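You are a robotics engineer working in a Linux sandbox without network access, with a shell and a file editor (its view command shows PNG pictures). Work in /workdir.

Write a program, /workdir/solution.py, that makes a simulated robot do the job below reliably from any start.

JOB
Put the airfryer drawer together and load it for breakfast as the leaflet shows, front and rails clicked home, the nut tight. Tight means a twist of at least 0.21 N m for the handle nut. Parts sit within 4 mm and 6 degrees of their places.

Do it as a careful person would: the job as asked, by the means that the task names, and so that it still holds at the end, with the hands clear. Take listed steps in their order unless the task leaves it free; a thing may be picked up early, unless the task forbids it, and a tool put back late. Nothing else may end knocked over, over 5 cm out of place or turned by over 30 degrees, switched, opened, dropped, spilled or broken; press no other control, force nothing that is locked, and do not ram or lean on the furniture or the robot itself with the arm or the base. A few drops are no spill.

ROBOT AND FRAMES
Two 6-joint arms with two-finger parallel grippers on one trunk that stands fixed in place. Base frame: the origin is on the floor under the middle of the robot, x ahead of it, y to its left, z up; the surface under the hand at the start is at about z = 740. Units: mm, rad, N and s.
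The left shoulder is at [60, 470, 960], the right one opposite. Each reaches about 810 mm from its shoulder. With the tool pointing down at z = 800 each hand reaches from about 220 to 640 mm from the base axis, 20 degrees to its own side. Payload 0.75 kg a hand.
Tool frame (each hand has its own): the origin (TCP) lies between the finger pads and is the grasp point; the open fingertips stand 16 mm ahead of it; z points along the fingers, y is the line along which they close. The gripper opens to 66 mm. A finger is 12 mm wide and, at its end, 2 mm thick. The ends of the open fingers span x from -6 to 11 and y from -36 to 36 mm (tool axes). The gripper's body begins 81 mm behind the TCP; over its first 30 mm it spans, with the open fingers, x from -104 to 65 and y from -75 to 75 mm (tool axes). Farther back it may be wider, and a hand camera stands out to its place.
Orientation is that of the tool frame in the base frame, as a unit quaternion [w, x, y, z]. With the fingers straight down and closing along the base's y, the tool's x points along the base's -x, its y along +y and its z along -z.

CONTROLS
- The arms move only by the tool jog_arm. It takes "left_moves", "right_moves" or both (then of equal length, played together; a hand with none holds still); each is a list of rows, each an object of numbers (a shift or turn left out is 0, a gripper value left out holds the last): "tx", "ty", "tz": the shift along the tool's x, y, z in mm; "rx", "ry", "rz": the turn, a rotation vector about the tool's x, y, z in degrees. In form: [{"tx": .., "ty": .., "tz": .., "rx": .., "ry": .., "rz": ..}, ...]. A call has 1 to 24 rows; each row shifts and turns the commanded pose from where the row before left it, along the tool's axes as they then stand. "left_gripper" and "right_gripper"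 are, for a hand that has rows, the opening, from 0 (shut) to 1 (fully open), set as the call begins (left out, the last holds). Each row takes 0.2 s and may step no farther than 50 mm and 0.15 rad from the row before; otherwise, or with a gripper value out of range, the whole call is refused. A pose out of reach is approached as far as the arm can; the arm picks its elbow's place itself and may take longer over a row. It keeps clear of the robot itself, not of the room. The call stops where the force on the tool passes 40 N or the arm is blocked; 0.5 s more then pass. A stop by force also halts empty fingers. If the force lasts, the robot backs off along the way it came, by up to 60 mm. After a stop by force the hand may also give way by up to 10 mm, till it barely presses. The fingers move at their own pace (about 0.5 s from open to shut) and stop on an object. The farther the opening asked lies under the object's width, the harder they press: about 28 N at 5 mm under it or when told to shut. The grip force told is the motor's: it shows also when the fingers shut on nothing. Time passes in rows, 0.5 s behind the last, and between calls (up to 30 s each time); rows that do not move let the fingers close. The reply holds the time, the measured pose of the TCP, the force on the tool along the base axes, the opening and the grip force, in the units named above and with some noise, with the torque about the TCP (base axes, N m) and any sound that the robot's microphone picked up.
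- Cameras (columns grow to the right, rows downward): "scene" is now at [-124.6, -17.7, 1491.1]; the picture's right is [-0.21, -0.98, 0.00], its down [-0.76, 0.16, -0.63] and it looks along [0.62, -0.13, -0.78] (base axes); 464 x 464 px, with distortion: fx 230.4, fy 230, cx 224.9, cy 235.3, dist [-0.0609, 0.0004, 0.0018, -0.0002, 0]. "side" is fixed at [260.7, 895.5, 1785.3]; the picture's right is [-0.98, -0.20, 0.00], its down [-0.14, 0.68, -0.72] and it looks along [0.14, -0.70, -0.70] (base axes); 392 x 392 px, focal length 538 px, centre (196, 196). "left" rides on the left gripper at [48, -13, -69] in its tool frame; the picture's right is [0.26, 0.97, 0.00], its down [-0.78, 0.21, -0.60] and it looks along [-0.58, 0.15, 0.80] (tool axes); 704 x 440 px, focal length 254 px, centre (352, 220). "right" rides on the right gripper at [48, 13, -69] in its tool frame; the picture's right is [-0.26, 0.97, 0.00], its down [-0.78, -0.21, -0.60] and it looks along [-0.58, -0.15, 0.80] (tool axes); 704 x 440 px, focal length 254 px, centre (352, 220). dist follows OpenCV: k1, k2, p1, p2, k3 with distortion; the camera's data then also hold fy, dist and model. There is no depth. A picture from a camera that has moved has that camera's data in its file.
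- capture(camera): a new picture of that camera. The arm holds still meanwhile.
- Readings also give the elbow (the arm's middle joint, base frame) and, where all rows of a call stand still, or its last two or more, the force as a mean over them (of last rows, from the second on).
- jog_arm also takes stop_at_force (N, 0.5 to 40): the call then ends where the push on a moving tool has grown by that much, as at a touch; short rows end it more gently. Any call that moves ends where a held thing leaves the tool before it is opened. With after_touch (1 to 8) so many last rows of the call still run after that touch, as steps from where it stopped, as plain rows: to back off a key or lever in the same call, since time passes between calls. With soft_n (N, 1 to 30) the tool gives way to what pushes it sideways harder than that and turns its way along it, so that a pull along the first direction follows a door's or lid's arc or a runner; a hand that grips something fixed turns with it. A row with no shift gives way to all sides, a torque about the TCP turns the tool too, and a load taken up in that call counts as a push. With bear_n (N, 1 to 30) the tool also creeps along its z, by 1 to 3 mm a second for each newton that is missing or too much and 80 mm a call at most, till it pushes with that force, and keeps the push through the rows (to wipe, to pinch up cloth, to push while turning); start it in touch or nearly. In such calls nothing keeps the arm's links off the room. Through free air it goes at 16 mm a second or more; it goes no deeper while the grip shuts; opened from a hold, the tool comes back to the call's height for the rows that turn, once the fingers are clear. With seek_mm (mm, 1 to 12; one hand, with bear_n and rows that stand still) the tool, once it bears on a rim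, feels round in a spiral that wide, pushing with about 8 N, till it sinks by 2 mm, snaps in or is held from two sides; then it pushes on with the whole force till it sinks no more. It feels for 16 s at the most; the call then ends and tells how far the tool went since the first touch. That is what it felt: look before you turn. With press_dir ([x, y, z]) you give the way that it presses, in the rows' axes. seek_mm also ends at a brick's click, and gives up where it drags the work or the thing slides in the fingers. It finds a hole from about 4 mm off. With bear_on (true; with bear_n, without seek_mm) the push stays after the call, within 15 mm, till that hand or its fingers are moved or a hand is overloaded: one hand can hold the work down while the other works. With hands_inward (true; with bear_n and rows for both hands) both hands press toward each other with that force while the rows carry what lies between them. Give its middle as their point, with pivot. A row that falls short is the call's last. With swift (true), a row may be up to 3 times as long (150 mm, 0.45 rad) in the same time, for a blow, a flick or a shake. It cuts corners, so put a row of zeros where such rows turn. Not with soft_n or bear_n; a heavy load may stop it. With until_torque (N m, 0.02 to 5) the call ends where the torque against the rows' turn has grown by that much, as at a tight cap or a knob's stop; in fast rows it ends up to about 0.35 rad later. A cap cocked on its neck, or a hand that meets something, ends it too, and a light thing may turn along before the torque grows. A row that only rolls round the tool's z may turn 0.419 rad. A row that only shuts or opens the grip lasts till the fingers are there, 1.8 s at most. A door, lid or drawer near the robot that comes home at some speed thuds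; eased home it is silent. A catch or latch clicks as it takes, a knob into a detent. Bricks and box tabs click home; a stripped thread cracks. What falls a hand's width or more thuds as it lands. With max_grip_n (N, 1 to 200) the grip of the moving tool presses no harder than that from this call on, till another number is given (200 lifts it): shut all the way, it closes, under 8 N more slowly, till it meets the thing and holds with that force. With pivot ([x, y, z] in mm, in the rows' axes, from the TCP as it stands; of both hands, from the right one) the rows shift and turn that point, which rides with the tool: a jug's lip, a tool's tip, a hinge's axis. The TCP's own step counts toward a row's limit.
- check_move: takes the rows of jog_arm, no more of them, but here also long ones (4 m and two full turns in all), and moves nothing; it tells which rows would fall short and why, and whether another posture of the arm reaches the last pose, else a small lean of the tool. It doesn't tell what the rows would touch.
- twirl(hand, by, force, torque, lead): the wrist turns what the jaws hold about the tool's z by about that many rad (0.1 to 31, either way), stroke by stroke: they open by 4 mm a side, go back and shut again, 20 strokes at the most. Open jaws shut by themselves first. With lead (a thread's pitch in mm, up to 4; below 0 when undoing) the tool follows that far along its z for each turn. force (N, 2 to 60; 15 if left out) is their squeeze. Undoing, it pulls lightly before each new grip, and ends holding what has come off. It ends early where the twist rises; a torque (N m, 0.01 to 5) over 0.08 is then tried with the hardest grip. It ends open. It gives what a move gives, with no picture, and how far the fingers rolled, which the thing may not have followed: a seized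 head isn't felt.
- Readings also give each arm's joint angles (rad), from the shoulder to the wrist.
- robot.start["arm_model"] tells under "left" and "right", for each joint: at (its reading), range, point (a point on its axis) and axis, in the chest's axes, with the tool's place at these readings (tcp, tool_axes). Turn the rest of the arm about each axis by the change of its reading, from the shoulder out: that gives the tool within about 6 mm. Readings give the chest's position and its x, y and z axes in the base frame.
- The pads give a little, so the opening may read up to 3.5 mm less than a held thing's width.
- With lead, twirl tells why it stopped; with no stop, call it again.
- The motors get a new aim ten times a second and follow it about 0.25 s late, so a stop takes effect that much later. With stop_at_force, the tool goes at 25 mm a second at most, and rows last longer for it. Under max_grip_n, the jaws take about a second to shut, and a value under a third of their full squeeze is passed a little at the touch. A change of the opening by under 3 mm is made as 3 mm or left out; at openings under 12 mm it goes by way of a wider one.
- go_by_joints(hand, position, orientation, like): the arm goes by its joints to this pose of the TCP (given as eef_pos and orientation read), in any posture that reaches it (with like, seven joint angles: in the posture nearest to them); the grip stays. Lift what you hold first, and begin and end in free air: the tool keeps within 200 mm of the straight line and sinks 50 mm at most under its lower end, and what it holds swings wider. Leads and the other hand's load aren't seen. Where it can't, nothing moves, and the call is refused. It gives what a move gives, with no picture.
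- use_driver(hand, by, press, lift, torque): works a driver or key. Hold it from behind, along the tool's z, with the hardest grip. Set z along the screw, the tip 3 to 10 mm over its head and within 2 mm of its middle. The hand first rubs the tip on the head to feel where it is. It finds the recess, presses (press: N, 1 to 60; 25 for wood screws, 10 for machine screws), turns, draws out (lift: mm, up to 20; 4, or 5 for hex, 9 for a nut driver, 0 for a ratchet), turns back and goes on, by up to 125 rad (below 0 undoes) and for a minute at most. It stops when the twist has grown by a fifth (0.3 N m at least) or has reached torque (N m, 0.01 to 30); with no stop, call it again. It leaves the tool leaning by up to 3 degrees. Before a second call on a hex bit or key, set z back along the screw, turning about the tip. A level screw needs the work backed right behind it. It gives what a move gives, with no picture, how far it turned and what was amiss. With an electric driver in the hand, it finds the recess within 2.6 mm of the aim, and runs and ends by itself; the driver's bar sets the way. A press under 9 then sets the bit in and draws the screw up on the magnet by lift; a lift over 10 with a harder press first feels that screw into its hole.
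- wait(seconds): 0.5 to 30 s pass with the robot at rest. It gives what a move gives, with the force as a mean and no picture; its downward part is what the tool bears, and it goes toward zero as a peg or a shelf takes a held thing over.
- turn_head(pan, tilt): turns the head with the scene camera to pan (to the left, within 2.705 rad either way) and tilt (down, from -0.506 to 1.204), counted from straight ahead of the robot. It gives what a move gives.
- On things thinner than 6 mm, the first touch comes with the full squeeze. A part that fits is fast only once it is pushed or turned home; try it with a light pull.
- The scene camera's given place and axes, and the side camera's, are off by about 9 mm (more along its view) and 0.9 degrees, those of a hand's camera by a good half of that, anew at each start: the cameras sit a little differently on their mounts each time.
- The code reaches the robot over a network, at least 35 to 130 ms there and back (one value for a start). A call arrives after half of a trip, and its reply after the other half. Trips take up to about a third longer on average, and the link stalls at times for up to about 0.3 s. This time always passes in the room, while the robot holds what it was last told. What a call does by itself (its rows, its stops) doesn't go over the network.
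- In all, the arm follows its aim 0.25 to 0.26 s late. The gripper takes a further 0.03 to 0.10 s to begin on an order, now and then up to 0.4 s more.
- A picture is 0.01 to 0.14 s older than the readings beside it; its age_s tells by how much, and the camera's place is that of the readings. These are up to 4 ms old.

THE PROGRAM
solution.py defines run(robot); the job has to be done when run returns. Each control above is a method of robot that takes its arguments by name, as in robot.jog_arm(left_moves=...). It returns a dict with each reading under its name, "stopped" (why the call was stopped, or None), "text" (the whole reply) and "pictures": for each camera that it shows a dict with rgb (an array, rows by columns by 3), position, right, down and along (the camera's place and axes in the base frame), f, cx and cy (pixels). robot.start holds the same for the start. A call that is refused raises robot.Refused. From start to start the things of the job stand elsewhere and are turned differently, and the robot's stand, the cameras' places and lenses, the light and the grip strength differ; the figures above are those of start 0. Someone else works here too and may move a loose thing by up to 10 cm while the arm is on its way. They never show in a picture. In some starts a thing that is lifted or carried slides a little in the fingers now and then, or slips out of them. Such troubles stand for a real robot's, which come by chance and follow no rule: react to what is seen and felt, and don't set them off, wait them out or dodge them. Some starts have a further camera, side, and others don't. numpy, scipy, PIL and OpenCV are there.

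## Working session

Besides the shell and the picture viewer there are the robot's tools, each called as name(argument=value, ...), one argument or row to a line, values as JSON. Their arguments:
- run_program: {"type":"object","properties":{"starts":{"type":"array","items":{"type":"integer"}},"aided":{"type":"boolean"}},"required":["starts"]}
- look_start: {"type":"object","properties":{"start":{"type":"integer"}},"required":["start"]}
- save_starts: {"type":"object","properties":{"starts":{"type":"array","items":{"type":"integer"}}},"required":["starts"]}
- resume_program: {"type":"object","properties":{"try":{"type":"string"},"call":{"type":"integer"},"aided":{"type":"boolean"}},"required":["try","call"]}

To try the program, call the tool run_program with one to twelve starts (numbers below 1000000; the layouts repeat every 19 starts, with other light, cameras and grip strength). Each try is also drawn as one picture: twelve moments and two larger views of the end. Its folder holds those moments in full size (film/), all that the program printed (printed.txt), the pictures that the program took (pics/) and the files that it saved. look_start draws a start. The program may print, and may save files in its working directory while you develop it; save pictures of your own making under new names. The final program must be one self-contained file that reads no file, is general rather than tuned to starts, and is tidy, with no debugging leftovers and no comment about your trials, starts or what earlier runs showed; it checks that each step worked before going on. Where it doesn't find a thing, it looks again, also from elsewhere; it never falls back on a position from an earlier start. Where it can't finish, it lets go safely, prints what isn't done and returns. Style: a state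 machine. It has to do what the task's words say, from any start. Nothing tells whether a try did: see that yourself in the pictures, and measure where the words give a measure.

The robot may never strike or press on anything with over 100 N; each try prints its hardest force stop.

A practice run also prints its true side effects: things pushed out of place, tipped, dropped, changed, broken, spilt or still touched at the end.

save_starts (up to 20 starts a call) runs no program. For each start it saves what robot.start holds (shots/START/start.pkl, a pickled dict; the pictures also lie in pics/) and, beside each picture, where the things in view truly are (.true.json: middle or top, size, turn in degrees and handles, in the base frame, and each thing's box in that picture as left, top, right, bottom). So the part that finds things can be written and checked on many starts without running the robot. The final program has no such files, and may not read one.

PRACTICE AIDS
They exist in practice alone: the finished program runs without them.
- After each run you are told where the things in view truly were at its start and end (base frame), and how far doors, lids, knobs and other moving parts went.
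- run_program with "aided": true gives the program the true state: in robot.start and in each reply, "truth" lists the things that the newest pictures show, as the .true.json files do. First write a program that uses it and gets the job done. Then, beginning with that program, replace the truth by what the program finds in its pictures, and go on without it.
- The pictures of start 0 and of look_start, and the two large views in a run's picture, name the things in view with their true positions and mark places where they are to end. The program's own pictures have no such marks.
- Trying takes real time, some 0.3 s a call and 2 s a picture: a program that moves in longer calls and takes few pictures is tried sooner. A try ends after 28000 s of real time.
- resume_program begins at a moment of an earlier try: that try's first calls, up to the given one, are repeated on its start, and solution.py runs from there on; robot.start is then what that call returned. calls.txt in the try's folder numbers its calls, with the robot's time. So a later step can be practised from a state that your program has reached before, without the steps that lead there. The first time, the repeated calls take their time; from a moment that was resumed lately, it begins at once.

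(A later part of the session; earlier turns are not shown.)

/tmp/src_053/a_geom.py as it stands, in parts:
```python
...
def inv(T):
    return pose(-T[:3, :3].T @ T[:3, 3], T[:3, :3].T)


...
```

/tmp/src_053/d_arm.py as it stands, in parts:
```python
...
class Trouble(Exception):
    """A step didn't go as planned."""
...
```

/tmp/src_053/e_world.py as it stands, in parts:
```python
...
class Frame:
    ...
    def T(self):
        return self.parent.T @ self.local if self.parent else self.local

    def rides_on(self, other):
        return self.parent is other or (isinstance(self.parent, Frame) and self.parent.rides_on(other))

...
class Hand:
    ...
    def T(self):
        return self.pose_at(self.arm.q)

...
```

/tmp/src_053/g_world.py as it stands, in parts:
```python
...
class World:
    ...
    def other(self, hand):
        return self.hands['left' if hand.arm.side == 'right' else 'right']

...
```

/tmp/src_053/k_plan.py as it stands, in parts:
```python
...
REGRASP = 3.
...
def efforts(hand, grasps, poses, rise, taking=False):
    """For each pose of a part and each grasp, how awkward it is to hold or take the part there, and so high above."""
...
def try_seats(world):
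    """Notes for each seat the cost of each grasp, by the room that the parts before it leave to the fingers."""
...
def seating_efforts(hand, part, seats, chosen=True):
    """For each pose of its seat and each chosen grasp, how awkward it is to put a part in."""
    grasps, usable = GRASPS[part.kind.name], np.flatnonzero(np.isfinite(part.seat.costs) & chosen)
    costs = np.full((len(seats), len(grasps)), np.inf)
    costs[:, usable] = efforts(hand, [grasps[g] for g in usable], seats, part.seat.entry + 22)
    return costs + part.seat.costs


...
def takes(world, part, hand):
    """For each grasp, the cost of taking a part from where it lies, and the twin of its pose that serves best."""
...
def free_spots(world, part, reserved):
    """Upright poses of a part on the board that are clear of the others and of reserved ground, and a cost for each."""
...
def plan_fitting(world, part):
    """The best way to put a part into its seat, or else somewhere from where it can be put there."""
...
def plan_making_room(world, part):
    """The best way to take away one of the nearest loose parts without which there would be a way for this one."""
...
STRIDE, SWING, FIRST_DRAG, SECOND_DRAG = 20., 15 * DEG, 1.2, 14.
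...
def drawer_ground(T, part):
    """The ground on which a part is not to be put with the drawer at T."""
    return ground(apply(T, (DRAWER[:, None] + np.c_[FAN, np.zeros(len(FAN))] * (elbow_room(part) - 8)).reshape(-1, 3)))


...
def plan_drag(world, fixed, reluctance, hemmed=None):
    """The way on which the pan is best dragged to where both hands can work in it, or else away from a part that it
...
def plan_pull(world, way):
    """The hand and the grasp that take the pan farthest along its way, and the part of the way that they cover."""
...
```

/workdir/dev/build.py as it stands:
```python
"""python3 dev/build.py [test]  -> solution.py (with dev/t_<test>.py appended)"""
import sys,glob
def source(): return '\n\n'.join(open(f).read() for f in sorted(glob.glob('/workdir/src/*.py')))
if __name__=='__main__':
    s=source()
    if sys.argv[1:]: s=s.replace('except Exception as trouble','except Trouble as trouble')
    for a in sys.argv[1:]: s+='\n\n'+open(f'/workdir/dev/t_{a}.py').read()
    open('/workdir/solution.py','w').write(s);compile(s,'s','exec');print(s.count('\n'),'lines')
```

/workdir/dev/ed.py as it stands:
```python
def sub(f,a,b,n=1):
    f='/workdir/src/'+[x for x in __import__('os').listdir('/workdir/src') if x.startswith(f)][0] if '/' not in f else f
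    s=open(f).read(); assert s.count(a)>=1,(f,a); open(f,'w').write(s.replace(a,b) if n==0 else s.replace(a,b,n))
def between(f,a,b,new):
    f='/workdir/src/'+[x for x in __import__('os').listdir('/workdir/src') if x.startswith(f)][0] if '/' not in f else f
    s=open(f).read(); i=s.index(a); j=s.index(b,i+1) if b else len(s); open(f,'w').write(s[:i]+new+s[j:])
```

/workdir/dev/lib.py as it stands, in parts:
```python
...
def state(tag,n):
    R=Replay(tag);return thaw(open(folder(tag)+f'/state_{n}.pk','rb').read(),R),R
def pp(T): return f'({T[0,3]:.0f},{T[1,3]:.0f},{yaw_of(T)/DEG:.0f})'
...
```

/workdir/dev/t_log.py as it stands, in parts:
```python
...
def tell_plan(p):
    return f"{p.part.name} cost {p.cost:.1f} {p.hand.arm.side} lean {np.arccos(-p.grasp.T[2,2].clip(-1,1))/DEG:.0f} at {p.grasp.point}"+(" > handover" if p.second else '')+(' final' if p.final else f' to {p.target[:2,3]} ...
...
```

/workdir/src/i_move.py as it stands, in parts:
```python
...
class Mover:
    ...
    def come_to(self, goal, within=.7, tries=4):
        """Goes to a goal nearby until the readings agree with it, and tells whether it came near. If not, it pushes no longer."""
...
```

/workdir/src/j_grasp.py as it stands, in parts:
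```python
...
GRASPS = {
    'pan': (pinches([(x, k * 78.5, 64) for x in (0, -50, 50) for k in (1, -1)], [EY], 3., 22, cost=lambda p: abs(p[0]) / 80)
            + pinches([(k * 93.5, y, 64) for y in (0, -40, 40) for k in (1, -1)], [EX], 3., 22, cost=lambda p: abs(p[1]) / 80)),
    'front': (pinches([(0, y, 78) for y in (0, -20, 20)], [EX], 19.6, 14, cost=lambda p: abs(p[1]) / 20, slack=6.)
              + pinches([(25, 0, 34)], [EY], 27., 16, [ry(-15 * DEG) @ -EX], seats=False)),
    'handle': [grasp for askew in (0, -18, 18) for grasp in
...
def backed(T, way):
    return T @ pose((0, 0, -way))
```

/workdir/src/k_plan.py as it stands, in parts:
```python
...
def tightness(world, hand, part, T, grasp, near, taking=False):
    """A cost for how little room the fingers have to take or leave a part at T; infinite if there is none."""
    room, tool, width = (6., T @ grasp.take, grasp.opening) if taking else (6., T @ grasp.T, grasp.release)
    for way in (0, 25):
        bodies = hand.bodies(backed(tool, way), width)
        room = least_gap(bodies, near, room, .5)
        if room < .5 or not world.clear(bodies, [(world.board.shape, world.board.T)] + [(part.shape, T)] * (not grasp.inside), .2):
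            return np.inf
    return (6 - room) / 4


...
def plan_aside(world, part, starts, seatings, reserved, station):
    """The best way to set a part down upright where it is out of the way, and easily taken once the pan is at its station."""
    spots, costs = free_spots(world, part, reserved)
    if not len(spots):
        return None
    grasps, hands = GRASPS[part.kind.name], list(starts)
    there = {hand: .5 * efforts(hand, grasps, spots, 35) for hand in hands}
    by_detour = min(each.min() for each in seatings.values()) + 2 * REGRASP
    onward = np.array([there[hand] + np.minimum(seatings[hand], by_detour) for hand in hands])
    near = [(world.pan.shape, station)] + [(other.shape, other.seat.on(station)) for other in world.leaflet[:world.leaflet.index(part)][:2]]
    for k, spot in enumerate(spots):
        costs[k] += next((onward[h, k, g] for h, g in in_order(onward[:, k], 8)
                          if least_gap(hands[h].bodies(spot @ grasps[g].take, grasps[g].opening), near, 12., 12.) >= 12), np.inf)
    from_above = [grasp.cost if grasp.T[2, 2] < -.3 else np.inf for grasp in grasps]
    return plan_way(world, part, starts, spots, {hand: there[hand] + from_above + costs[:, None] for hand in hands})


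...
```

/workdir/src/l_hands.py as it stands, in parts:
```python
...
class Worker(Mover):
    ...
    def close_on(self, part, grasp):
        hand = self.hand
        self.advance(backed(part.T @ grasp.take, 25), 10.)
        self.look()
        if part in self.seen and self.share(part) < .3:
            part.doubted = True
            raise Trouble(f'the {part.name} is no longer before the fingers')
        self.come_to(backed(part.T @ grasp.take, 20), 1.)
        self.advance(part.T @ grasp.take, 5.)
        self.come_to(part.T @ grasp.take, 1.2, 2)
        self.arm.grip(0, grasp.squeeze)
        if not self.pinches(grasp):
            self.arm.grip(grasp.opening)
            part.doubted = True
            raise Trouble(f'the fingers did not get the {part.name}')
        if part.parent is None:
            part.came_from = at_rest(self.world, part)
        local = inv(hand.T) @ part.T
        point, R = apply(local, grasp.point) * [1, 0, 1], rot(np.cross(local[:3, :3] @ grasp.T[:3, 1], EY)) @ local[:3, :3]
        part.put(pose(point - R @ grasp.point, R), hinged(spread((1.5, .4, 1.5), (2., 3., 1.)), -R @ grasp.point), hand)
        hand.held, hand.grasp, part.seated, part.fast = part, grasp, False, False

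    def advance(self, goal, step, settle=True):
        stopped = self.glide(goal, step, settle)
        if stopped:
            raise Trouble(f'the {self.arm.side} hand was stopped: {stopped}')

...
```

```bash
cd /workdir; cat src/i_move.py src/j_grasp.py; cat dev/t_log.py; cat dev/lib.py | head -80
```

```text
# ---------------------------------------------------------------- moving a hand among the things

def lifted(T, height):
    return pose(height * UP) @ T


def apart(A, B):
    """How far two poses are apart, a turn counting as its way at 100 mm."""
    d = between(A, B)
    return max(np.linalg.norm(d[:3]), 100 * np.linalg.norm(d[3:]))


class Mover:
    """Takes one hand to true poses, and looks through its camera."""

    def __init__(self, world, hand):
        self.world, self.hand, self.arm = world, hand, hand.arm

    def bodies(self, T):
        """The hand and its load with the tool at T."""
        shift = T @ inv(self.hand.T)
        return self.hand.bodies(T) + [(thing.shape, shift @ thing.T) for thing in self.world.things if thing.rides_on(self.hand)]

    def joints(self, T):
        """The joint angles for T, which is first drawn toward the shoulder if it's too far away."""
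        while self.arm.stretch(T) > 596:
            T = pose(2 * unit((self.arm.shoulder - apply(T, (0, 0, -HAND))) * [1, 1, .2])) @ T
        return self.hand.joints_for(T)

    def sampled(self, a, b, step):
        n = int(max(apart(self.arm.forward(a), self.arm.forward(b)) / step, np.abs(b - a).max() * 150 / step)) + 1
        return list(np.linspace(a, b, n + 1)[1:])

    def ascent(self, T, q, height, step):
        """The joint angles from q, at which the tool is at T, straight up to a height."""
        path = [q]
        for rise in np.linspace(0, height - T[2, 3], int((height - T[2, 3]) / step) + 2)[1:] if height > T[2, 3] else ():
            path.append(np.clip(path[-1] + wrap(self.joints(lifted(T, rise)) - path[-1]), JOINT_LOW, JOINT_HIGH))
        return path

    def route(self, goal, step):
        """A free way to the joint angles goal, as low as may be: up, across and down."""
        world, hand = self.world, self.hand
        obstacles = world.obstacles(but=[hand])
        ends = [hand.T, hand.pose_at(goal)]
        rooms = [world.room(self.bodies(T), obstacles) for T in ends]
        trunk = min(15., self.arm.trunk_gap(np.array(ends)).min() - 4)

        def free(path, growth):
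            for q in path[::max(1, int(24 / step))]:
                T = hand.pose_at(q)
                need = min(20., *(room - 2 + max(growth * apart(T, end), apart(T, end) / 4 - 40) for room, end in zip(rooms, ends)))
                if self.arm.trunk_gap(T) < trunk or not world.clear(self.bodies(T), obstacles, need):
                    return False
            return True

        low = min(T[2, 3] for T in ends)
        for height in (0, low + 35, low + 70, low + 110, low + 160, 1080):
            up, down = (self.ascent(T, q, height, step) for T, q in zip(ends, (self.arm.q, goal)))
            across = self.sampled(up[-1], down[-1], step)
            if free(across, .15) and free(up[1:] + down[1:], 0):
                return up[1:] + up[-1:] * (len(up) > 1) + across + down[::-1]
        return None

    def reach_one(self, goals):
        """Goes through free air to the first of some joint angles to which it finds a way, and tells whether there is one."""
        for goal in itertools.islice(goals, 5):
            path = self.route(goal, 22. if self.hand.held else 36.)
            if path:
                stopped = self.arm.follow(path, settle=True)
                if stopped:
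                    raise Trouble(f'the {self.arm.side} hand was stopped on its way: {stopped}')
                return True
        return False

    def line(self, goal, step):
        """The joint angles along a straight line from the tool's pose to goal."""
        start, path = self.hand.T, [self.arm.q]
        n = int(apart(start, goal) / step) + 1
        for k in range(1, n + 1):
            path.append(self.hand.joints_for(blend(start, goal, k / n), path[-1]))
        return path[1:]

    def glide(self, goal, step=10., settle=True, **how):
        """Goes straight to goal; tells why it was stopped, if it was."""
        return self.arm.follow(self.line(goal, step), settle=settle, **how)

    def come_to(self, goal, within=.7, tries=4):
        """Goes to a goal nearby until the readings agree with it, and tells whether it came near. If not, it pushes no longer."""
        bias = self.arm.bias.copy()
        for _ in range(tries):
            if apart(self.hand.T, goal) < within or self.glide(goal, 6.):
                break
        if apart(self.hand.T, goal) < 5:
            return True
        self.arm.bias = bias
        self.arm.fall_in_step()
        return False

    def go_aside(self):
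        """Holds the hand up at its own side, out of the other's way, and tells whether it got there."""
        T = pose((450, -430 * self.arm.sign, 1150), ry(-80 * DEG) @ DOWN)
        there = apart(self.arm.forward(self.arm.q), T) < 40 or self.reach_one([self.arm.solve(T)])
        if not self.arm.in_step:
            self.arm.fall_in_step()
        return there

    def face(self, target, distance, heights=(90, 75, 60), across=None):
        """Turns the camera on target, with the picture's width along the direction across if one is given."""
        world, hand = self.world, self.hand

        def cost(view):
            T, q, (height, _) = view
            wide = T[:3, :3] @ hand.camera.local[:3, 0]
            askew = 0 if across is None else 2 * np.arccos(min(1, abs(wide @ across)))
            return abs(heights[0] - height) / 25 + askew + .4 * abs(q[3]) + .25 * np.abs(q - self.arm.q).sum()

        if self.arm.width < OPEN - 5:
            self.arm.grip(OPEN)
        obstacles = world.obstacles(but=[hand])
        views = sorted(world.views(hand, target, distance, heights), key=cost)[:40]
        return self.reach_one(q for T, q, _ in views if world.clear(self.bodies(T), obstacles, 20))

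    def watch(self, part, base):
        """Puts the camera where it can best tell how a part stands to the one that is to take it, if it can.
        Over the trunk the hand is easily shut in by the other."""
        world, hand, now = self.world, self.hand, self.arm.q
        obstacles, other, options = world.obstacles(but=[hand]), world.other(hand).bodies(), {}
        for distance in (230, 310, 400):
            views = world.views(hand, (part.middle + base.middle) / 2, distance, (28, 42, 58), range(0, 360, 45))
            for T, q, way in sorted(views, key=lambda view: np.abs(view[1] - now).sum() + 2 * abs(view[1][3])):
                if (way in options or q[4] < .3 or abs(q[3]) > 1.9 or not world.clear(hand.bodies(T), obstacles, 25)
                        or least_gap(hand.bodies(T), other, 70, 70) < 70):
                    continue
                self.arm.q = q
                cost = np.log(vagueness(world, hand.camera.picture, part, base)) + .05 * np.abs(q - now).sum()
                options[way] = cost + .5 * hand.misgivings(T) + .5 * (T[0, 3] < 230), q
                self.arm.q = now
            if len(options) > 5:
                break
        return self.reach_one(q for _, q in sorted(options.values(), key=lambda option: option[0]))


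def vagueness(world, picture, part, base):
    """About how far off a picture from its camera's present place would leave the part's foot, sideways of base.
    A dark outline hardly shows before either of them."""
    at = np.c_[np.eye(3), -skew(part.T[:3, 3] - CENTRE)][:2]
    total, eye = 0, picture.camera.T[:3, 3]
    for thing in (part, base):
        about = np.linalg.inv(twist(thing.middle))
        H = about.T @ np.diag(spread(4., 3.) ** -2.) @ about
        edges = world.in_view(picture, thing)
        if len(edges):
            beyond = eye + 3 * (apply(thing.T, edges.point) - eye)
            backed_by = [one.shape.hides(apply(inv(one.T), eye), apply(inv(one.T), beyond), -1.) for one in (part, base)]
            J, weight = Trace(picture, thing, edges).J, edges.weight * np.where((edges.tone < 0) & np.any(backed_by, 0), .1, 1)
            H += J.T @ (J * weight[:, None]) / (1 + weight.sum() / 60)
        total += np.trace(at @ np.linalg.solve(H, at.T))
    return np.sqrt(total)
# ---------------------------------------------------------------- ways to hold the parts

PAD = np.array([1.5, 0., 10.])


class Grasp:
    """The tool's pose in a part's frame, with the pads on point and closing along across.

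    The fingers lean by tilt from the direction toward; they open by spare to take the part, and by slack at the least
    to let it go. Only some grasps serve to put the part into its seat; some have one finger inside the part, and in some
    the fingertips bear on a step of it. Some take the part askew about its x, and it turns straight as they shut."""

    def __init__(self, point, across, toward, tilt, width, spare, cost=0., squeeze=200., seats=True, inside=False, bears=False,
                 askew=0., slack=9.):
        along = rot(across * tilt * DEG) @ toward
        R = np.c_[np.cross(across, along), across, along]
        self.T, self.point = pose(point - R @ PAD, R), np.array(point, float)
        self.take = pose(self.point) @ pose(R=rx(askew * DEG)) @ pose(-self.point) @ self.T
        self.width, self.opening, self.squeeze, self.seats = width, min(OPEN, width + spare), squeeze, seats
        self.release, self.inside, self.bears = width + slack, inside, bears
        self.cost = cost + (tilt / 40) ** 2 + abs(askew) / 15


def pinches(points, directions, width, spare, toward=(-UP,), most=50, cost=lambda point: 0., **how):
    return [Grasp(point, k * across, way, tilt, width, spare, cost(point), **how) for point in points for across in directions
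            for way in toward for k in (1, -1) for tilt in range(-most, most + 1, 10)]


AROUND = [rz(a * DEG) @ EX for a in range(0, 180, 15)]
HANDLE_END = pinches([(68, 0, 10)], [EY], 24.4, 18, cost=lambda p: 1.5, seats=False)
POKES = pinches([(-9.8, 0, 10)], [EY, UP], 0., 30, [ry(-10 * DEG) @ EX], 20)
GRASPS = {
    'pan': (pinches([(x, k * 78.5, 64) for x in (0, -50, 50) for k in (1, -1)], [EY], 3., 22, cost=lambda p: abs(p[0]) / 80)
            + pinches([(k * 93.5, y, 64) for y in (0, -40, 40) for k in (1, -1)], [EX], 3., 22, cost=lambda p: abs(p[1]) / 80)),
    'front': (pinches([(0, y, 78) for y in (0, -20, 20)], [EX], 19.6, 14, cost=lambda p: abs(p[1]) / 20, slack=6.)
              + pinches([(25, 0, 34)], [EY], 27., 16, [ry(-15 * DEG) @ -EX], seats=False)),
    'handle': [grasp for askew in (0, -18, 18) for grasp in
               pinches([(32, 0, 9), (32, 0, 13)], [EY], 24.4, 16, cost=lambda p: (p[2] - 9) / 6, askew=askew)] + HANDLE_END,
    'nut': pinches([(0, 0, 10)], AROUND, 29.4, 16, most=30),
    'plate': pinches([(0, 0, 39)], [EX], 7.8, 20) + pinches([(0, 0, 39)], [EY], 29.2, 18, cost=lambda p: .3),
    'mould': [grasp for a in range(0, 360, 15) for R in [rz(a * DEG)] for grasp in
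              pinches([R @ (21.1, 0, 33)], [R @ ry(6 * DEG) @ EX], 4., 16, [R @ ry(6 * DEG) @ -UP], 30, inside=True)],
    'rail': (pinches([(x, 0, 11) for x in (0, -40, 40)], [EY], 11., 16, cost=lambda p: abs(p[0]) / 25)
             + pinches([(0, 0, 14)], [EY], 11., 9, cost=lambda p: 1.)
             + pinches([(0, 0, 24.5)], [EY], 3.8, 14, cost=lambda p: 2.5, bears=True)
             + [grasp for k in (1, -1) for grasp in
                pinches([(x, k * 2.5, 13) for x in (0, -40, 40)], [UP], 26., 14, [-k * EY], 40, seats=False)]),
    'spit': pinches([(0, y, .5) for y in (0, -20, 20)], [EX], 22., 10, cost=lambda p: abs(p[1]) / 20, squeeze=4.)}


def strain(hand, T):
    """How awkward it is for a hand to be at each of many poses; infinite where it can't."""
    arm = hand.arm
    q = arm.solve(T) - hand.known.x[hand.offset]
    span, trunk = np.maximum(arm.span(q), arm.stretch(T) - 4), np.full(T.shape[:-2], np.inf)
    usable = (span < REACH - 5) & np.all((q > JOINT_LOW + .1) & (q < JOINT_HIGH - .1), -1)
    near = usable & (np.minimum(T[..., 0, 3], T[..., 0, 3] - 170 * T[..., 0, 2]) < 320)
    trunk[near] = arm.trunk_gap(T[near])
    cost = ((np.maximum(0, span - 540) / 50) ** 2 + (np.maximum(0, span - 570) / 12) ** 2 + (np.maximum(0, 30 - trunk) / 12) ** 2
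            + (q[..., 3] / 1.5) ** 2 + (q[..., 5] / 2.8) ** 4 + (np.maximum(0, .6 - q[..., 4]) / .3) ** 2)
    return np.where(usable & (trunk > 0), cost + 2 * hand.misgivings(T), np.inf)


def backed(T, way):
    return T @ pose((0, 0, -way))
import pickle,time,os,io,types,traceback
np.set_printoptions(precision=1,suppress=True,linewidth=170)
def _shared():
    S={('g',k):v for k,v in globals().items() if isinstance(v,(type,types.FunctionType)) and not k.startswith('_') and (getattr(v,'__module__',None)==Job.__module__)}
    for k,v in KINDS.items(): S['kind',k]=v;S['shape',k]=v.shape
    for k,v in GRASPS.items():
        for n,g in enumerate(v): S['grasp',k,n]=g
    for n,g in enumerate(POKES): S['grasp','poke',n]=g
    return S
_S={}
def freeze(job):
    if not _S: _S.update({id(v):k for k,v in _shared().items()})
    f=io.BytesIO()
    class P(pickle.Pickler):
        def persistent_id(s,o):
            if o is job.world.rig.robot: return ('robot',)
            if isinstance(o,Picture): return ('picture',)
            if isinstance(o,Spy): return ('spy',)
            return _S.get(id(o))
    P(f).dump(job);return f.getvalue()
def thaw(b,robot):
    S=_shared();S['robot',]=robot;S['picture',]=None;S['spy',]=None
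    class U(pickle.Unpickler):
        def persistent_load(s,k): return S[tuple(k)]
    job=U(io.BytesIO(b)).load();vars(job.world.rig).pop('call',None)
    fresh=Job(robot)
    for a,b in [(job,fresh),(job.world,fresh.world),(job.world.rig,fresh.world.rig),*zip(job.world.rig.arms.values(),fresh.world.rig.arms.values()),*zip(job.workers.values(),fresh.workers.values()),*zip(job.workers,fresh.workers),*zip([job.world.board]+job.world.parts,[fresh.world.board]+fresh.world.parts)]:
        for k,v in vars(b).items():
            if k not in vars(a): setattr(a,k,v)
    for a,b in zip(job.world.leaflet,fresh.world.leaflet):
        for k,v in vars(b.seat).items():
            if k not in('base','costs') and (k!='local' or np.abs(a.seat.local-v).max()<3): setattr(a.seat,k,v)
    for w in job.workers.values(): w.picture=w.hand.camera.picture=Picture(dict(rgb=np.zeros((440,704,3),np.uint8),f=254.,cx=352,cy=220),w.hand.camera)
    return job
TN={'pan':'fryer pan','front':'drawer front','handle':'drawer handle','nut':'handle nut','plate':'crisper plate','teal mould':'teal egg mould','orange mould':'orange egg mould','rail':'notched rail','spit':'sausage spit','board':'white kitchen board'}
def versus(t,truth):
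    c=apply(t.T,t.shape.centre);o=[x for x in truth if x['name']==TN[t.name]]
    if not o: return None,None
    x=min(o,key=lambda x:np.linalg.norm(c-x['centre']));return c-x['centre'],x
def rel(a,b):
    T=inv(b)@a;return f'{T[:3,3]} rot{rotvec(T[:3,:3])/DEG}'
def shares(m): return ' '.join(f'{t.name.split()[-1]}:{v.share:.2f}/{v.amount:.0f}' for t,v in m.seen.items() if v.amount>25 or t is m.hand.held)
class Spy:
    """Logs every call, with the state before it."""
    def __init__(s,job,first=0):
        rig=job.world.rig
        s.job,s.n,s.call,s.f,s.t,s.last=job,first,rig.call,open('log.pk','wb'),open('trace.txt','w'),{};rig.call=s
        pickle.dump((first,'start',{},{k:v for k,v in rig.robot.start.items() if k!='pictures'},None),s.f)
    def say(s,*a): print(f'[{s.n}]',*a,file=s.t,flush=True)
    def __call__(s,control,**a):
        S=freeze(s.job) if control=='capture' else None
        r=s.call(control,**a);s.n+=1
        q=dict(r)
        if control!='capture': q.pop('pictures',None)
        else: q['pictures']={k:dict(v,rgb=cv2.imencode('.png',np.asarray(v['rgb']),[cv2.IMWRITE_PNG_COMPRESSION,1])[1]) for k,v in r['pictures'].items()}
        pickle.dump((s.n,control,a,q,S),s.f);s.f.flush();s.last=r
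        if control=='capture': s.cap=r
        if 'clock' in r: s.clock=r['clock']
        if r.get('stopped') or r.get('heard'): s.say(f'   {control}: {str(r.get("stopped"))[:110]} {r.get("heard") or ""}')
        if 'the right tool went since the first touch' in r or 'the left tool went since the first touch' in r: s.say('   seek',[v for k,v in r.items() if 'first touch' in k])
        return r
def tell_plan(p):
    return f"{p.part.name} cost {p.cost:.1f} {p.hand.arm.side} lean {np.arccos(-p.grasp.T[2,2].clip(-1,1))/DEG:.0f} at {p.grasp.point}"+(" > handover" if p.second else '')+(' final' if p.final else f' to {p.target[:2,3]}')
def instrument(spy):
    def after(cls,name,f):
        old=getattr(cls,name)
        def new(self,*a,**k):
            r=old(self,*a,**k);f(self,r,*a,**k);return r
        setattr(cls,name,new)
    def look(m,r,*a,**k):
        if spy.job.state.__name__ in('run_down','pull_up') and m.share(m.world.nut)>.55: return
        h=m.hand.held or m.mate.hand.held;extra=''
        if h and h.seat and apart(h.T,h.seat.T)<130: extra=' seat '+rel(h.T,h.seat.T)
        if m.hand.held: extra+=f' grip {rel(m.hand.T,h.T@m.hand.grasp.T)} w{m.arm.width:.1f}'
        spy.say(f'  look {m.arm.side[0]}',shares(m),extra)
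    after(Worker,'look',look)
    def closed(m,r,part,grasp):
        spy.say(f'  closed {m.arm.width:.1f}',rel(m.hand.T,part.T@grasp.T))
    after(Worker,'close_on',closed)
    def stroked(m,r,way,firm):
        if firm: spy.say(f'  firm {r:.2f} height {m.world.nut.seat.height(m.world.nut):.1f} handle {yaw_of(m.world.handle.local)/DEG:.1f}')
    after(Worker,'stroke',stroked)
    low=Worker.lower
    def lower(m,T):
        low(m,T);p=m.hand.held;d=(inv(p.seat.T)@p.T)[:3,3];g=(inv(p.seat.T)@T)[:3,3]
        if np.hypot(*g[:2])<20: vars(spy).setdefault('steps',[]).append(f'{g[2]:.0f}:{d[0]-g[0]:.1f},{d[1]-g[1]:.1f},{d[2]-g[2]:.1f}')
    Worker.lower=lower
    tch=Worker.touched
    def touched(m,share):
        if getattr(spy,'steps',None): spy.say('  sink',' '.join(spy.steps));spy.steps=[]
        tch(m,share)
    Worker.touched=touched
    old=globals()['vagueness']
    def vag(world,picture,part,base):
        v=old(world,picture,part,base)
        if picture.camera.parent.held: spy.say(f'  vagueness {v:.2f}')
        return v
    globals()['vagueness']=vag
PLACES={'drawer front':[(121.3,0,52,0)],'drawer handle':[(168.5,0,64,0)],'handle nut':[(133,0,81,None)],'crisper plate':[(0,0,28.5,180)],'teal egg mould':[(-45,36,23.5,None),(45,-36,23.5,None)],'orange egg mould':[(45,36,23.5,None),(-45,-36,23.5,None)],'notched rail':[(0,78.5,79,180),(0,-78.5,79,180)],'sausage spit':[(x,-4.5,84,0) for x in(-60,-20,20,60)]}
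def judge_truth(truth):
    pan=[t for t in truth if t['name']=='fryer pan']
    if not pan: return 'no pan'
    P=pose(np.array(pan[0]['centre'])-[0,0,41],rz(pan[0]['yaw']*DEG))@pose((-11.5,0,0));out=[];n=0;worst=0
    for t in truth:
        if t['name'] in PLACES:
            c=apply(inv(P),t['centre']);p=min(PLACES[t['name']],key=lambda p:np.linalg.norm(c-p[:3]));d=c-p[:3];n+=1
            dy=0 if p[3] is None else wrap(t['yaw']-pan[0]['yaw'],p[3] or 360);tl=t['tilt']*('spit' not in t['name']);worst=max(worst,np.linalg.norm(d))
            if np.linalg.norm(d)>2.9 or abs(dy)>4 or tl>3: out.append(f"{t['name'].split()[-1]}{np.round(d).astype(int)}y{dy:.0f}t{tl}")
    return f'{n}/14 seen, worst {worst:.1f} '+' '.join(out[:5])
def run(robot):
    n=0;until=None
    if robot.start.get('clock',0)>1:
        tag,n=open('/workdir/dev/resume.txt').read().split()[:2];n=int(n)
        job=thaw(open(f'/workdir/runs/{tag}/state_{n}.pk','rb').read(),robot)
        try_seats(job.world);job.troubles=0
        for a in job.world.rig.arms.values():
            if a.side+'_eef_pos' in robot.start: a.read(robot.start)
    else: job=Job(robot)
    spy=Spy(job,n);instrument(spy);t0=time.time();stop=open('/workdir/dev/stop.txt').read().strip() if os.path.exists('/workdir/dev/stop.txt') else ''
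    while job.state:
        name=job.state.__name__;before=job.troubles
        if not os.path.exists(f'state_{spy.n}.pk'): open(f'state_{spy.n}.pk','wb').write(freeze(job))
        if name not in('decide','deliver','run_down','pull_up'): spy.say(f'== {name}',tell_plan(job.plan) if name in('fetch',) else job.wanted().name if name=='search' else job.plan.part.name if name in('fit_in','set_down','hand_over','set_right') else '',f'({getattr(spy,"clock",0):.0f} s, real {time.time()-t0:.0f}, cpu {time.process_time():.0f})')
        if stop and eval(stop): break
        if os.path.exists('/workdir/dev/exp.py'):
            G=dict(globals());exec(open('/workdir/dev/exp.py').read(),G)
            if G['when'](job,name,spy):
                try: G['experiment'](job,spy)
                except Exception: print(traceback.format_exc()[-700:])
                break
        try:
            out=io.StringIO()
            with contextlib.redirect_stdout(out): job.step()
            if out.getvalue(): spy.say('!!',out.getvalue().strip());print(f'[{spy.n}]',out.getvalue().strip()[:90])
        except Exception: spy.say(traceback.format_exc());print(traceback.format_exc()[-700:]);break
        if name=='check' or name=='inspect':
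            for p in ([job.plan.part] if name=='check' else job.world.leaflet): spy.say('  sits',p.name,rel(p.T,p.seat.T))
    r=job.world.rig.call('capture',camera='scene')
    if 'truth' in r: print('JUDGE',judge_truth(r['truth']));spy.say('JUDGE',judge_truth(r['truth']))
    open('state_end.pk','wb').write(freeze(job))
    print(f'calls {spy.n} clock {getattr(spy,"clock",0):.0f} real {time.time()-t0:.0f} cpu {time.process_time():.0f} troubles {job.troubles}')
import glob,sys,pickle,time,json
sys.path.insert(0,'/workdir/dev')
for _f in sorted(glob.glob('/workdir/src/*.py')): exec(compile(open(_f).read(),_f,'exec'),globals())
from sheet import sheet,gam
np.set_printoptions(precision=2,suppress=True,linewidth=170)
def overlay(w,pic,z=1,ctr=None,size=None,g=.7,fingers=False,things=None):
    im=gam(pic.rgb,g);size=size or tuple(int(v*z) for v in pic.size);ctr=pic.size/2-.5 if ctr is None else ctr;o=np.array(size)/2-.5-z*np.array(ctr)
    im=cv2.warpAffine(im,np.array([[z,0,o[0]],[0,z,o[1]]],float),size,flags=cv2.INTER_CUBIC);C=inv(pic.camera.T)
    for t in (w.things if things is None else things):
        e=w.in_view(pic,t)
        if not len(e): continue
        for p in pic.project(apply(C@t.T,e.point)): cv2.circle(im,tuple(((p*z+o)*16).astype(int)),12,(0,255,0),-1,cv2.LINE_AA,4)
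    if fingers:
        for h in w.hands.values():
            if h.camera is pic.camera:
                for s,T in h.bodies()[:2]:
                    X=apply(C@T,s.skin)
                    for p in pic.project(X[X[:,2]>5]): cv2.circle(im,tuple((np.clip(p*z+o,-99,3000)*16).astype(int)),12,(255,0,255),-1,cv2.LINE_AA,4)
    return im
exec(open('/workdir/dev/t_log.py').read())
np.set_printoptions(precision=2,suppress=True,linewidth=170)
def folder(tag): return sorted(glob.glob(f'/workdir/runs/*{tag}'))[-1]
def load(tag):
    f=open(folder(tag)+'/log.pk','rb');L=[]
    while True:
        try: L.append(pickle.load(f))
        except Exception: return L
def truth_of(start):
    out={}
    for c in ('scene','side','left','right'):
        try: T=json.load(open(f'/workdir/shots/{start%19}/pics/000_{c}.true.json'))['things']
        except Exception: continue
        for t in T: out[t['name'],tuple(t['centre'])]=t
    return list(out.values())
class Replay:
    Refused=ValueError
    def __init__(s,tag): s.log=load(tag);s.start=s.log[0][3];s.k=0
    def set(s,r): s.r=dict(r,pictures={k:dict(v,rgb=cv2.imdecode(v['rgb'],1)) for k,v in r['pictures'].items()});return list(r['pictures'])[0]
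    def until_capture(s,w):
        while True:
            s.k+=1
            if s.k>=len(s.log): return None
            n,c,a,r,S=s.log[s.k]
            if c=='capture': return s.set(r)
            for a in w.rig.arms.values(): a.read(r)
    def capture(s,camera): return s.r
    def captures(s): return [e[0] for e in s.log if e[1]=='capture']
    def at(s,n):
        """World as it was before capture n, and that picture."""
        e=[e for e in s.log if e[0]==n and e[1]=='capture'][0];s.job=thaw(e[4],s);w=s.job.world;name=s.set(e[3])
        return w,w.take(w.hands.get(name))
def state(tag,n):
    R=Replay(tag);return thaw(open(folder(tag)+f'/state_{n}.pk','rb').read(),R),R
def pp(T): return f'({T[0,3]:.0f},{T[1,3]:.0f},{yaw_of(T)/DEG:.0f})'
def true_at(R,n,name):
    return [(e[0],t['centre'],t['yaw'],t['tilt']) for e in R.log if e[0]==n for t in e[3].get('truth',[]) if t['name']==TN[name]]
```

```bash
cd /workdir/dev; export OMP_NUM_THREADS=1 OPENBLAS_NUM_THREADS=1 PYTHONPATH=.:$PYTHONPATH
cat > tmp.py <<'E'
from ed import *
sub('k_','''    room, tool, width = (6., T @ grasp.take, grasp.opening) if taking else (6., T @ grasp.T, grasp.release)
''','''    room, tool, width = (6., T @ grasp.take, grasp.opening) if taking else (6., T @ grasp.T, grasp.release)
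    near = near + [(other.shape, T @ inv(part.T) @ other.T) for other in world.things if other.rides_on(part)]
''')
sub('l_','''        self.come_to(backed(part.T @ grasp.take, 20), 1.)
        self.advance(part.T @ grasp.take, 5.)
        self.come_to(part.T @ grasp.take, 1.2, 2)
''','''        self.come_to(backed(part.T @ grasp.take, 20), 1.)
        self.advance(part.T @ grasp.take, 5.)
        if not self.come_to(part.T @ grasp.take, 1.2, 2):
            raise Trouble(f'the fingers are held up beside the {part.name}')
''')
E
python3 tmp.py; grep -n "def rides_on" -A6 ../src/e_world.py; grep -n "def obstacles" -A10 ../src/g_world.py; sh tr.sh 053_start429 180 620 170 | grep -E "==|!!" | head -70
```

```text
71:    def rides_on(self, other):
72-        return self.parent is other or (isinstance(self.parent, Frame) and self.parent.rides_on(other))
73-
74-    @property
75-    def carried(self):
76-        return isinstance(self.parent, Hand) or (self.parent is not None and self.parent.carried)
77-
57:    def obstacles(self, but=(), hands=None):
58-        """Shapes and poses of all that is known, but for some things or hands and what rides on them."""
59-        bodies = [(thing.shape, thing.T) for thing in self.things if not any(thing is one or thing.rides_on(one) for one in but)]
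60-        return bodies + [body for hand in (self.hands.values() if hands is None else hands) if hand not in but for body in hand.bodies()]
61-
62-    def room(self, bodies, obstacles, enough=30., need=-np.inf):
63-        """How far bodies keep from obstacles, the table and what stands behind the board."""
64-        corners = np.vstack([apply(T, shape.all) for shape, T in bodies])
65-        least = min(enough, corners[:, 2].min() - TABLE_TOP)
66-        if self.board.found:
67-            behind = apply(inv(self.board.T), corners)
[195] == search pan (400 s
[198] == arrange (405 s
[198] == drag (405 s
[232] == search pan (448 s
[235] == arrange (452 s
[235] == fetch front cost 0.8 right lean 0 at [0. 0. 78.5] final (452 s
[250] == fit_in front (480 s
[256] == insert (492 s
[277] == insert (514 s
[299] == push_home (539 s
[303] == release (543 s
[305] == check (548 s
[307] == fetch handle cost 11.1 left lean 0 at [32. 0. 9.] to [384.1 248.5] (548 s
[320] == set_down handle (576 s
[328] == fetch handle cost 13.1 left lean 0 at [32. 0. 9.] to [384.5 230.7] (585 s
[340] == set_down handle (605 s
[348] == fetch handle cost 15.1 left lean 0 at [32. 0. 9.] to [378.8 273.9] (615 s
[358] == set_down handle (632 s
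[366] == fetch handle cost 17.1 left lean 0 at [32. 0. 9.] to [370.5 261. ] (642 s
[380] == set_down handle (665 s
[389] == fetch handle cost 19.1 left lean 0 at [32. 0. 9.] to [372.5 257.1] (676 s
[403] == set_down handle (699 s
[411] !! decide: there is no way to put the handle in
[411] == recover (708 s
[411] == arrange (708 s
[411] == drag (708 s
[423] !! drag: the right hand was stopped: stopped in row 6 (right hand): the force on the tool passed its limit at 48 N (the readings are from after the stop)
[423] == recover (746 s
[424] == arrange (749 s
[424] == drag (749 s
[432] !! drag: the right hand was stopped: stopped in row 8 (right hand): the force on the tool passed its limit at 48 N (the readings are from after the stop)
[432] == recover (767 s
[433] == arrange (770 s
[433] == drag (770 s
[465] == search pan (816 s
[471] == arrange (831 s
[471] == drag (831 s
[479] !! drag: the right hand was stopped: stopped in row 8 (right hand): the force on the tool passed its limit at 46 N (the readings are from after the stop)
[479] == recover (854 s
[480] == arrange (856 s
[480] == drag (856 s
[512] == search pan (904 s
[515] == arrange (909 s
[515] == fetch handle cost 0.5 left lean 10 at [32. 0. 9.] final (909 s
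[527] == fit_in handle (933 s
[530] == insert (943 s
[548] == release (962 s
[550] == check (966 s
[551] == fetch nut cost 0.5 right lean 10 at [0. 0. 10.] final (966 s
[565] == fit_in nut (997 s
[568] == insert (1004 s
[581] == release (1017 s
[583] == check (1021 s
[584] == reach_nut (1021 s
```

```bash
cd /workdir/dev; export OMP_NUM_THREADS=1 OPENBLAS_NUM_THREADS=1 PYTHONPATH=.:$PYTHONPATH
cat > tmp.py <<'E'
from lib import *
job,R=state('053_start429',307);w=job.world;try_seats(w)
print('pan',pp(w.pan.T),'board',pp(w.board.T))
for p in w.parts: print(p.name,pp(p.T),p.parent is not None, np.round(p.T[2,:3],2))
part=w.handle
starts={h:takes(w,part,h) for h in w.hands.values()}
seatings={h:seating_efforts(h,part,[part.seat.T]) for h in starts}
G=GRASPS['handle']
for h in starts:
    print(h.arm.side,'takes',[(g,round(float(c),1)) for g,c in enumerate(starts[h][0]) if np.isfinite(c)][:60])
    print(h.arm.side,'seat',[(g,round(float(c),1)) for g,c in enumerate(seatings[h][0]) if np.isfinite(c)][:60])
spots,costs=free_spots(w,part,drawer_ground(w.pan.T,part))
print(len(spots),spots[:,1,3].min(),spots[:,1,3].max())
there={h:.5*efforts(h,G,spots,35) for h in starts}
both=[np.isfinite(there[h].min(1)) for h in starts]
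print([b.sum() for b in both],(both[0]&both[1]).sum())
k=np.flatnonzero(both[0]&both[1])
for i in k[:20]: print(pp(spots[i]),costs[i].round(1),[round(float(there[h][i].min()),1) for h in starts],[round(float((there[h][i]+seatings[h][0]).min()),1) for h in starts])
E
python3 tmp.py; cat ../src/c_parts.py | sed -n 1,144p | grep -n -i "handle" -A8 | head -60
```

```text
pan (429,-5,-64) board (484,-22,-90)
pan (429,-5,-64) False [-0.01 -0.    1.  ]
front (475,-102,-64) True [-0.    0.01  1.  ]
plate (598,205,173) False [0.05 0.01 1.  ]
nut (351,-182,-1) False [0.   0.01 1.  ]
teal mould (316,184,-0) False [0.37 0.01 0.93]
teal mould (433,396,-0) False [-0.    0.01  1.  ]
orange mould (314,411,1) False [0.34 0.01 0.94]
orange mould (486,523,0) False [-0.    0.01  1.  ]
spit (483,-427,-90) False [-0. -0.  1.]
spit (483,-347,-90) False [ 0. -0.  1.]
spit (483,-307,-90) False [ 0. -0.  1.]
spit (483,-387,-90) False [ 0. -0.  1.]
handle (361,268,-33) False [ 0.   -0.01  1.  ]
rail (507,360,58) False [-0.    0.05  1.  ]
rail (622,-398,89) False [ 0.   -0.03  1.  ]
left takes [(4, 0.1), (5, 0.0), (6, 0.0), (7, 0.2), (8, 0.1), (26, 0.1), (27, 0.0), (28, 0.0), (29, 0.0), (30, 0.1), (71, 0.0), (82, 0.4), (115, 0.0), (126, 0.5), (135, 0.6), (136, 0.0), (137, 0.0), (138, 0.0), (139, 0.1), (140, 0.2)]
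left seat []
right takes []
right seat [(2, 1.4), (3, 0.8), (4, 0.4), (5, 0.2), (6, 0.2), (7, 0.4), (8, 0.7), (9, 1.2), (10, 1.9), (11, 2.2), (12, 1.5), (13, 0.9), (14, 0.4), (15, 0.2), (16, 0.1), (17, 0.2), (18, 0.6), (19, 2.3), (24, 2.1), (25, 1.4), (26, 1.0), (27, 0.8), (28, 0.8), (29, 1.0), (30, 1.4), (31, 1.9), (32, 2.6), (33, 2.9), (34, 2.1), (35, 1.5), (36, 1.1), (37, 0.8), (38, 0.8), (39, 0.9), (40, 1.3), (41, 2.6), (46, 2.6), (47, 2.0), (48, 1.6), (49, 1.4), (50, 1.4), (51, 1.6), (52, 1.9), (53, 2.4), (54, 3.1), (55, 3.4), (56, 2.7), (57, 2.1), (58, 1.6), (59, 1.4), (60, 1.3), (61, 1.4), (62, 1.8), (63, 3.5), (68, 3.3), (69, 2.6), (70, 2.2), (71, 2.0), (72, 2.0), (73, 2.2)]
322 -304.6431713059976 391.8322206361647
[np.int64(237), np.int64(41)] 6
(394,161,-136) 1.2 [0.0, 0.1] [inf, 2.7]
(402,183,-122) 1.3 [0.0, 0.4] [inf, inf]
(417,192,-117) 2.0 [0.0, 0.3] [inf, inf]
(405,153,-141) 2.1 [0.0, 0.1] [inf, 3.1]
(368,180,-116) 2.5 [0.0, 0.0] [inf, 2.4]
(365,116,78) 2.9 [0.0, 0.7] [inf, inf]
27:def handle_shape():
28-    shaft = np.vstack([round_rectangle(12.3 - k, 8.9 - k, 4.8 - k, x, n=4)[:, [2, 0, 1]] + [0, 0, 8.9]
29-                       for x, k in ((19.6, 0), (80.6, 0), (84, 1.5), (85.4, 4.5))])
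30-    s = Shape(3.).solid(box(-14.5, 20.3, -13.9, 13.9, 0, 17.6), tone=-1).solid(shaft, tone=-1, crease=0)
31-    s.mark(ring(3.7, 17.6, n=12), tone=-1).mark(ring(3.7, 0, n=12), -UP, tone=-1)
32-    return s.mark(rectangle(30.4, 78.35, -7.95, 7.95, 17.9), tone=-1).done()
33-
34-
35-def nut_shape():
--
122:        self.passable = name in ('front', 'handle', 'rail', 'spit')
123-
124-    def alike(self, A, B, within=3.):
125-        """Whether two poses put the part in about the same place."""
126-        ends = self.shape.centre + np.eye(3) * self.shape.radius / 3
127-        return min(np.linalg.norm(apply(A @ twin, ends) - apply(B, ends), axis=1).max() for twin in self.twins) < within
128-
129-
130-UPRIGHT = np.eye(3)
--
137:    Kind('handle', handle_shape(), [(x, 0, 9) for x in (12, 25, 45, 65, 78)], [(UPRIGHT, 360)]),
138-    Kind('nut', nut_shape(), [(x, y, 9) for x in (-7, 7) for y in (-7, 7)], [(UPRIGHT, 0)], axis=UP),
139-    Kind('plate', plate_shape(), [(0, y, z) for y in (-7, 7) for z in (28, 40)], [(UPRIGHT, 180)]),
140-    Kind('mould', mould_shape(), [(x, y, z) for x, y, z in ((0, 0, 8), (12, 0, 30), (-12, 0, 30), (0, 12, 30), (0, -12, 30))],
141-         [(UPRIGHT, 0)], axis=UP),
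142-    Kind('rail', rail_shape(), [(x, 0, 9) for x in (-70, -35, 0, 35, 70)], [(UPRIGHT, 180), (rx(90 * DEG), 360)]),
143-    Kind('spit', spit_shape(), [(0, y, 0) for y in (-44, -22, 0, 22, 44)], [(UPRIGHT, 360)], (0, 0, 0),
144-         np.mgrid[0:1, -105:-94:2, 0:1].reshape(3, -1).T, EY))}
```

```bash
cd /workdir/dev; export OMP_NUM_THREADS=1 OPENBLAS_NUM_THREADS=1 PYTHONPATH=.:$PYTHONPATH
cat > tmp.py <<'E'
from ed import *
sub('k_','''    by_detour = min(each.min() for each in seatings.values()) + 2 * REGRASP
''','''    by_detour = min(each.min() for each in seatings.values()) + 2 * REGRASP if part.detours < 2 else np.inf
''')
E
python3 tmp.py
cat > tmp.py <<'E'
from lib import *
for n in (307,328,348):
    job,R=state('053_start429',n);w=job.world;try_seats(w)
    t=time.time();p=plan_fitting(w,w.handle) or plan_making_room(w,w.handle);print(n,w.handle.detours,p and tell_plan(p),time.time()-t)
job,R=state('053_start429',411);w=job.world;try_seats(w)
way,b=plan_drag(w,[w.board],FIRST_DRAG);print([pp(T) for T in way],b)
h,g,poses=plan_pull(w,way);print(h.arm.side,g.point,len(poses))
E
python3 tmp.py; python3 lint.py; python3 build.py log; ls exp.py; cat stop.txt
```

```text
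307 1 handle cost 11.1 left lean 0 at [32.  0.  9.] to [384.15 248.54] 1.110023021697998
328 2 handle cost 14.4 left lean 20 at [68.  0. 10.] > handover to [ 592.6  -202.99] 1.011655330657959
348 3 handle cost 21.0 left lean 20 at [32.  0. 13.] > handover to [ 444.42 -246.45] 1.0363852977752686
['(429,-5,-64)'] []
unused def run
attrs never read set()
longest [135, 135, 137, 140, 141]
['# Straight edges of a finger as its camera sees them: two ends, and the way from the dark side to the light one.', "# Colours by their brightness and the logarithms of red over green and green over blue, all beside the board's white.", '    # room', '    # pictures', '    # looking', '    # going about', '    # holding', '    # turning the nut', '    # finding the parts', '    # choosing the next step', '    # taking a part to its place', '    # the nut', '    # the end, and trouble']
[]
3137 lines
job.troubles>=9 or spy.n>2200Traceback (most recent call last):
  File "/workdir/dev/tmp.py", line 7, in <module>
    h,g,poses=plan_pull(w,way);print(h.arm.side,g.point,len(poses))
              ~~~~~~~~~^^^^^^^
  File "/workdir/src/k_plan.py", line 404, in plan_pull
    raise Trouble('neither hand can get hold of the pan')
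lib.Trouble: neither hand can get hold of the pan
ls: cannot access 'exp.py': No such file or directory
```

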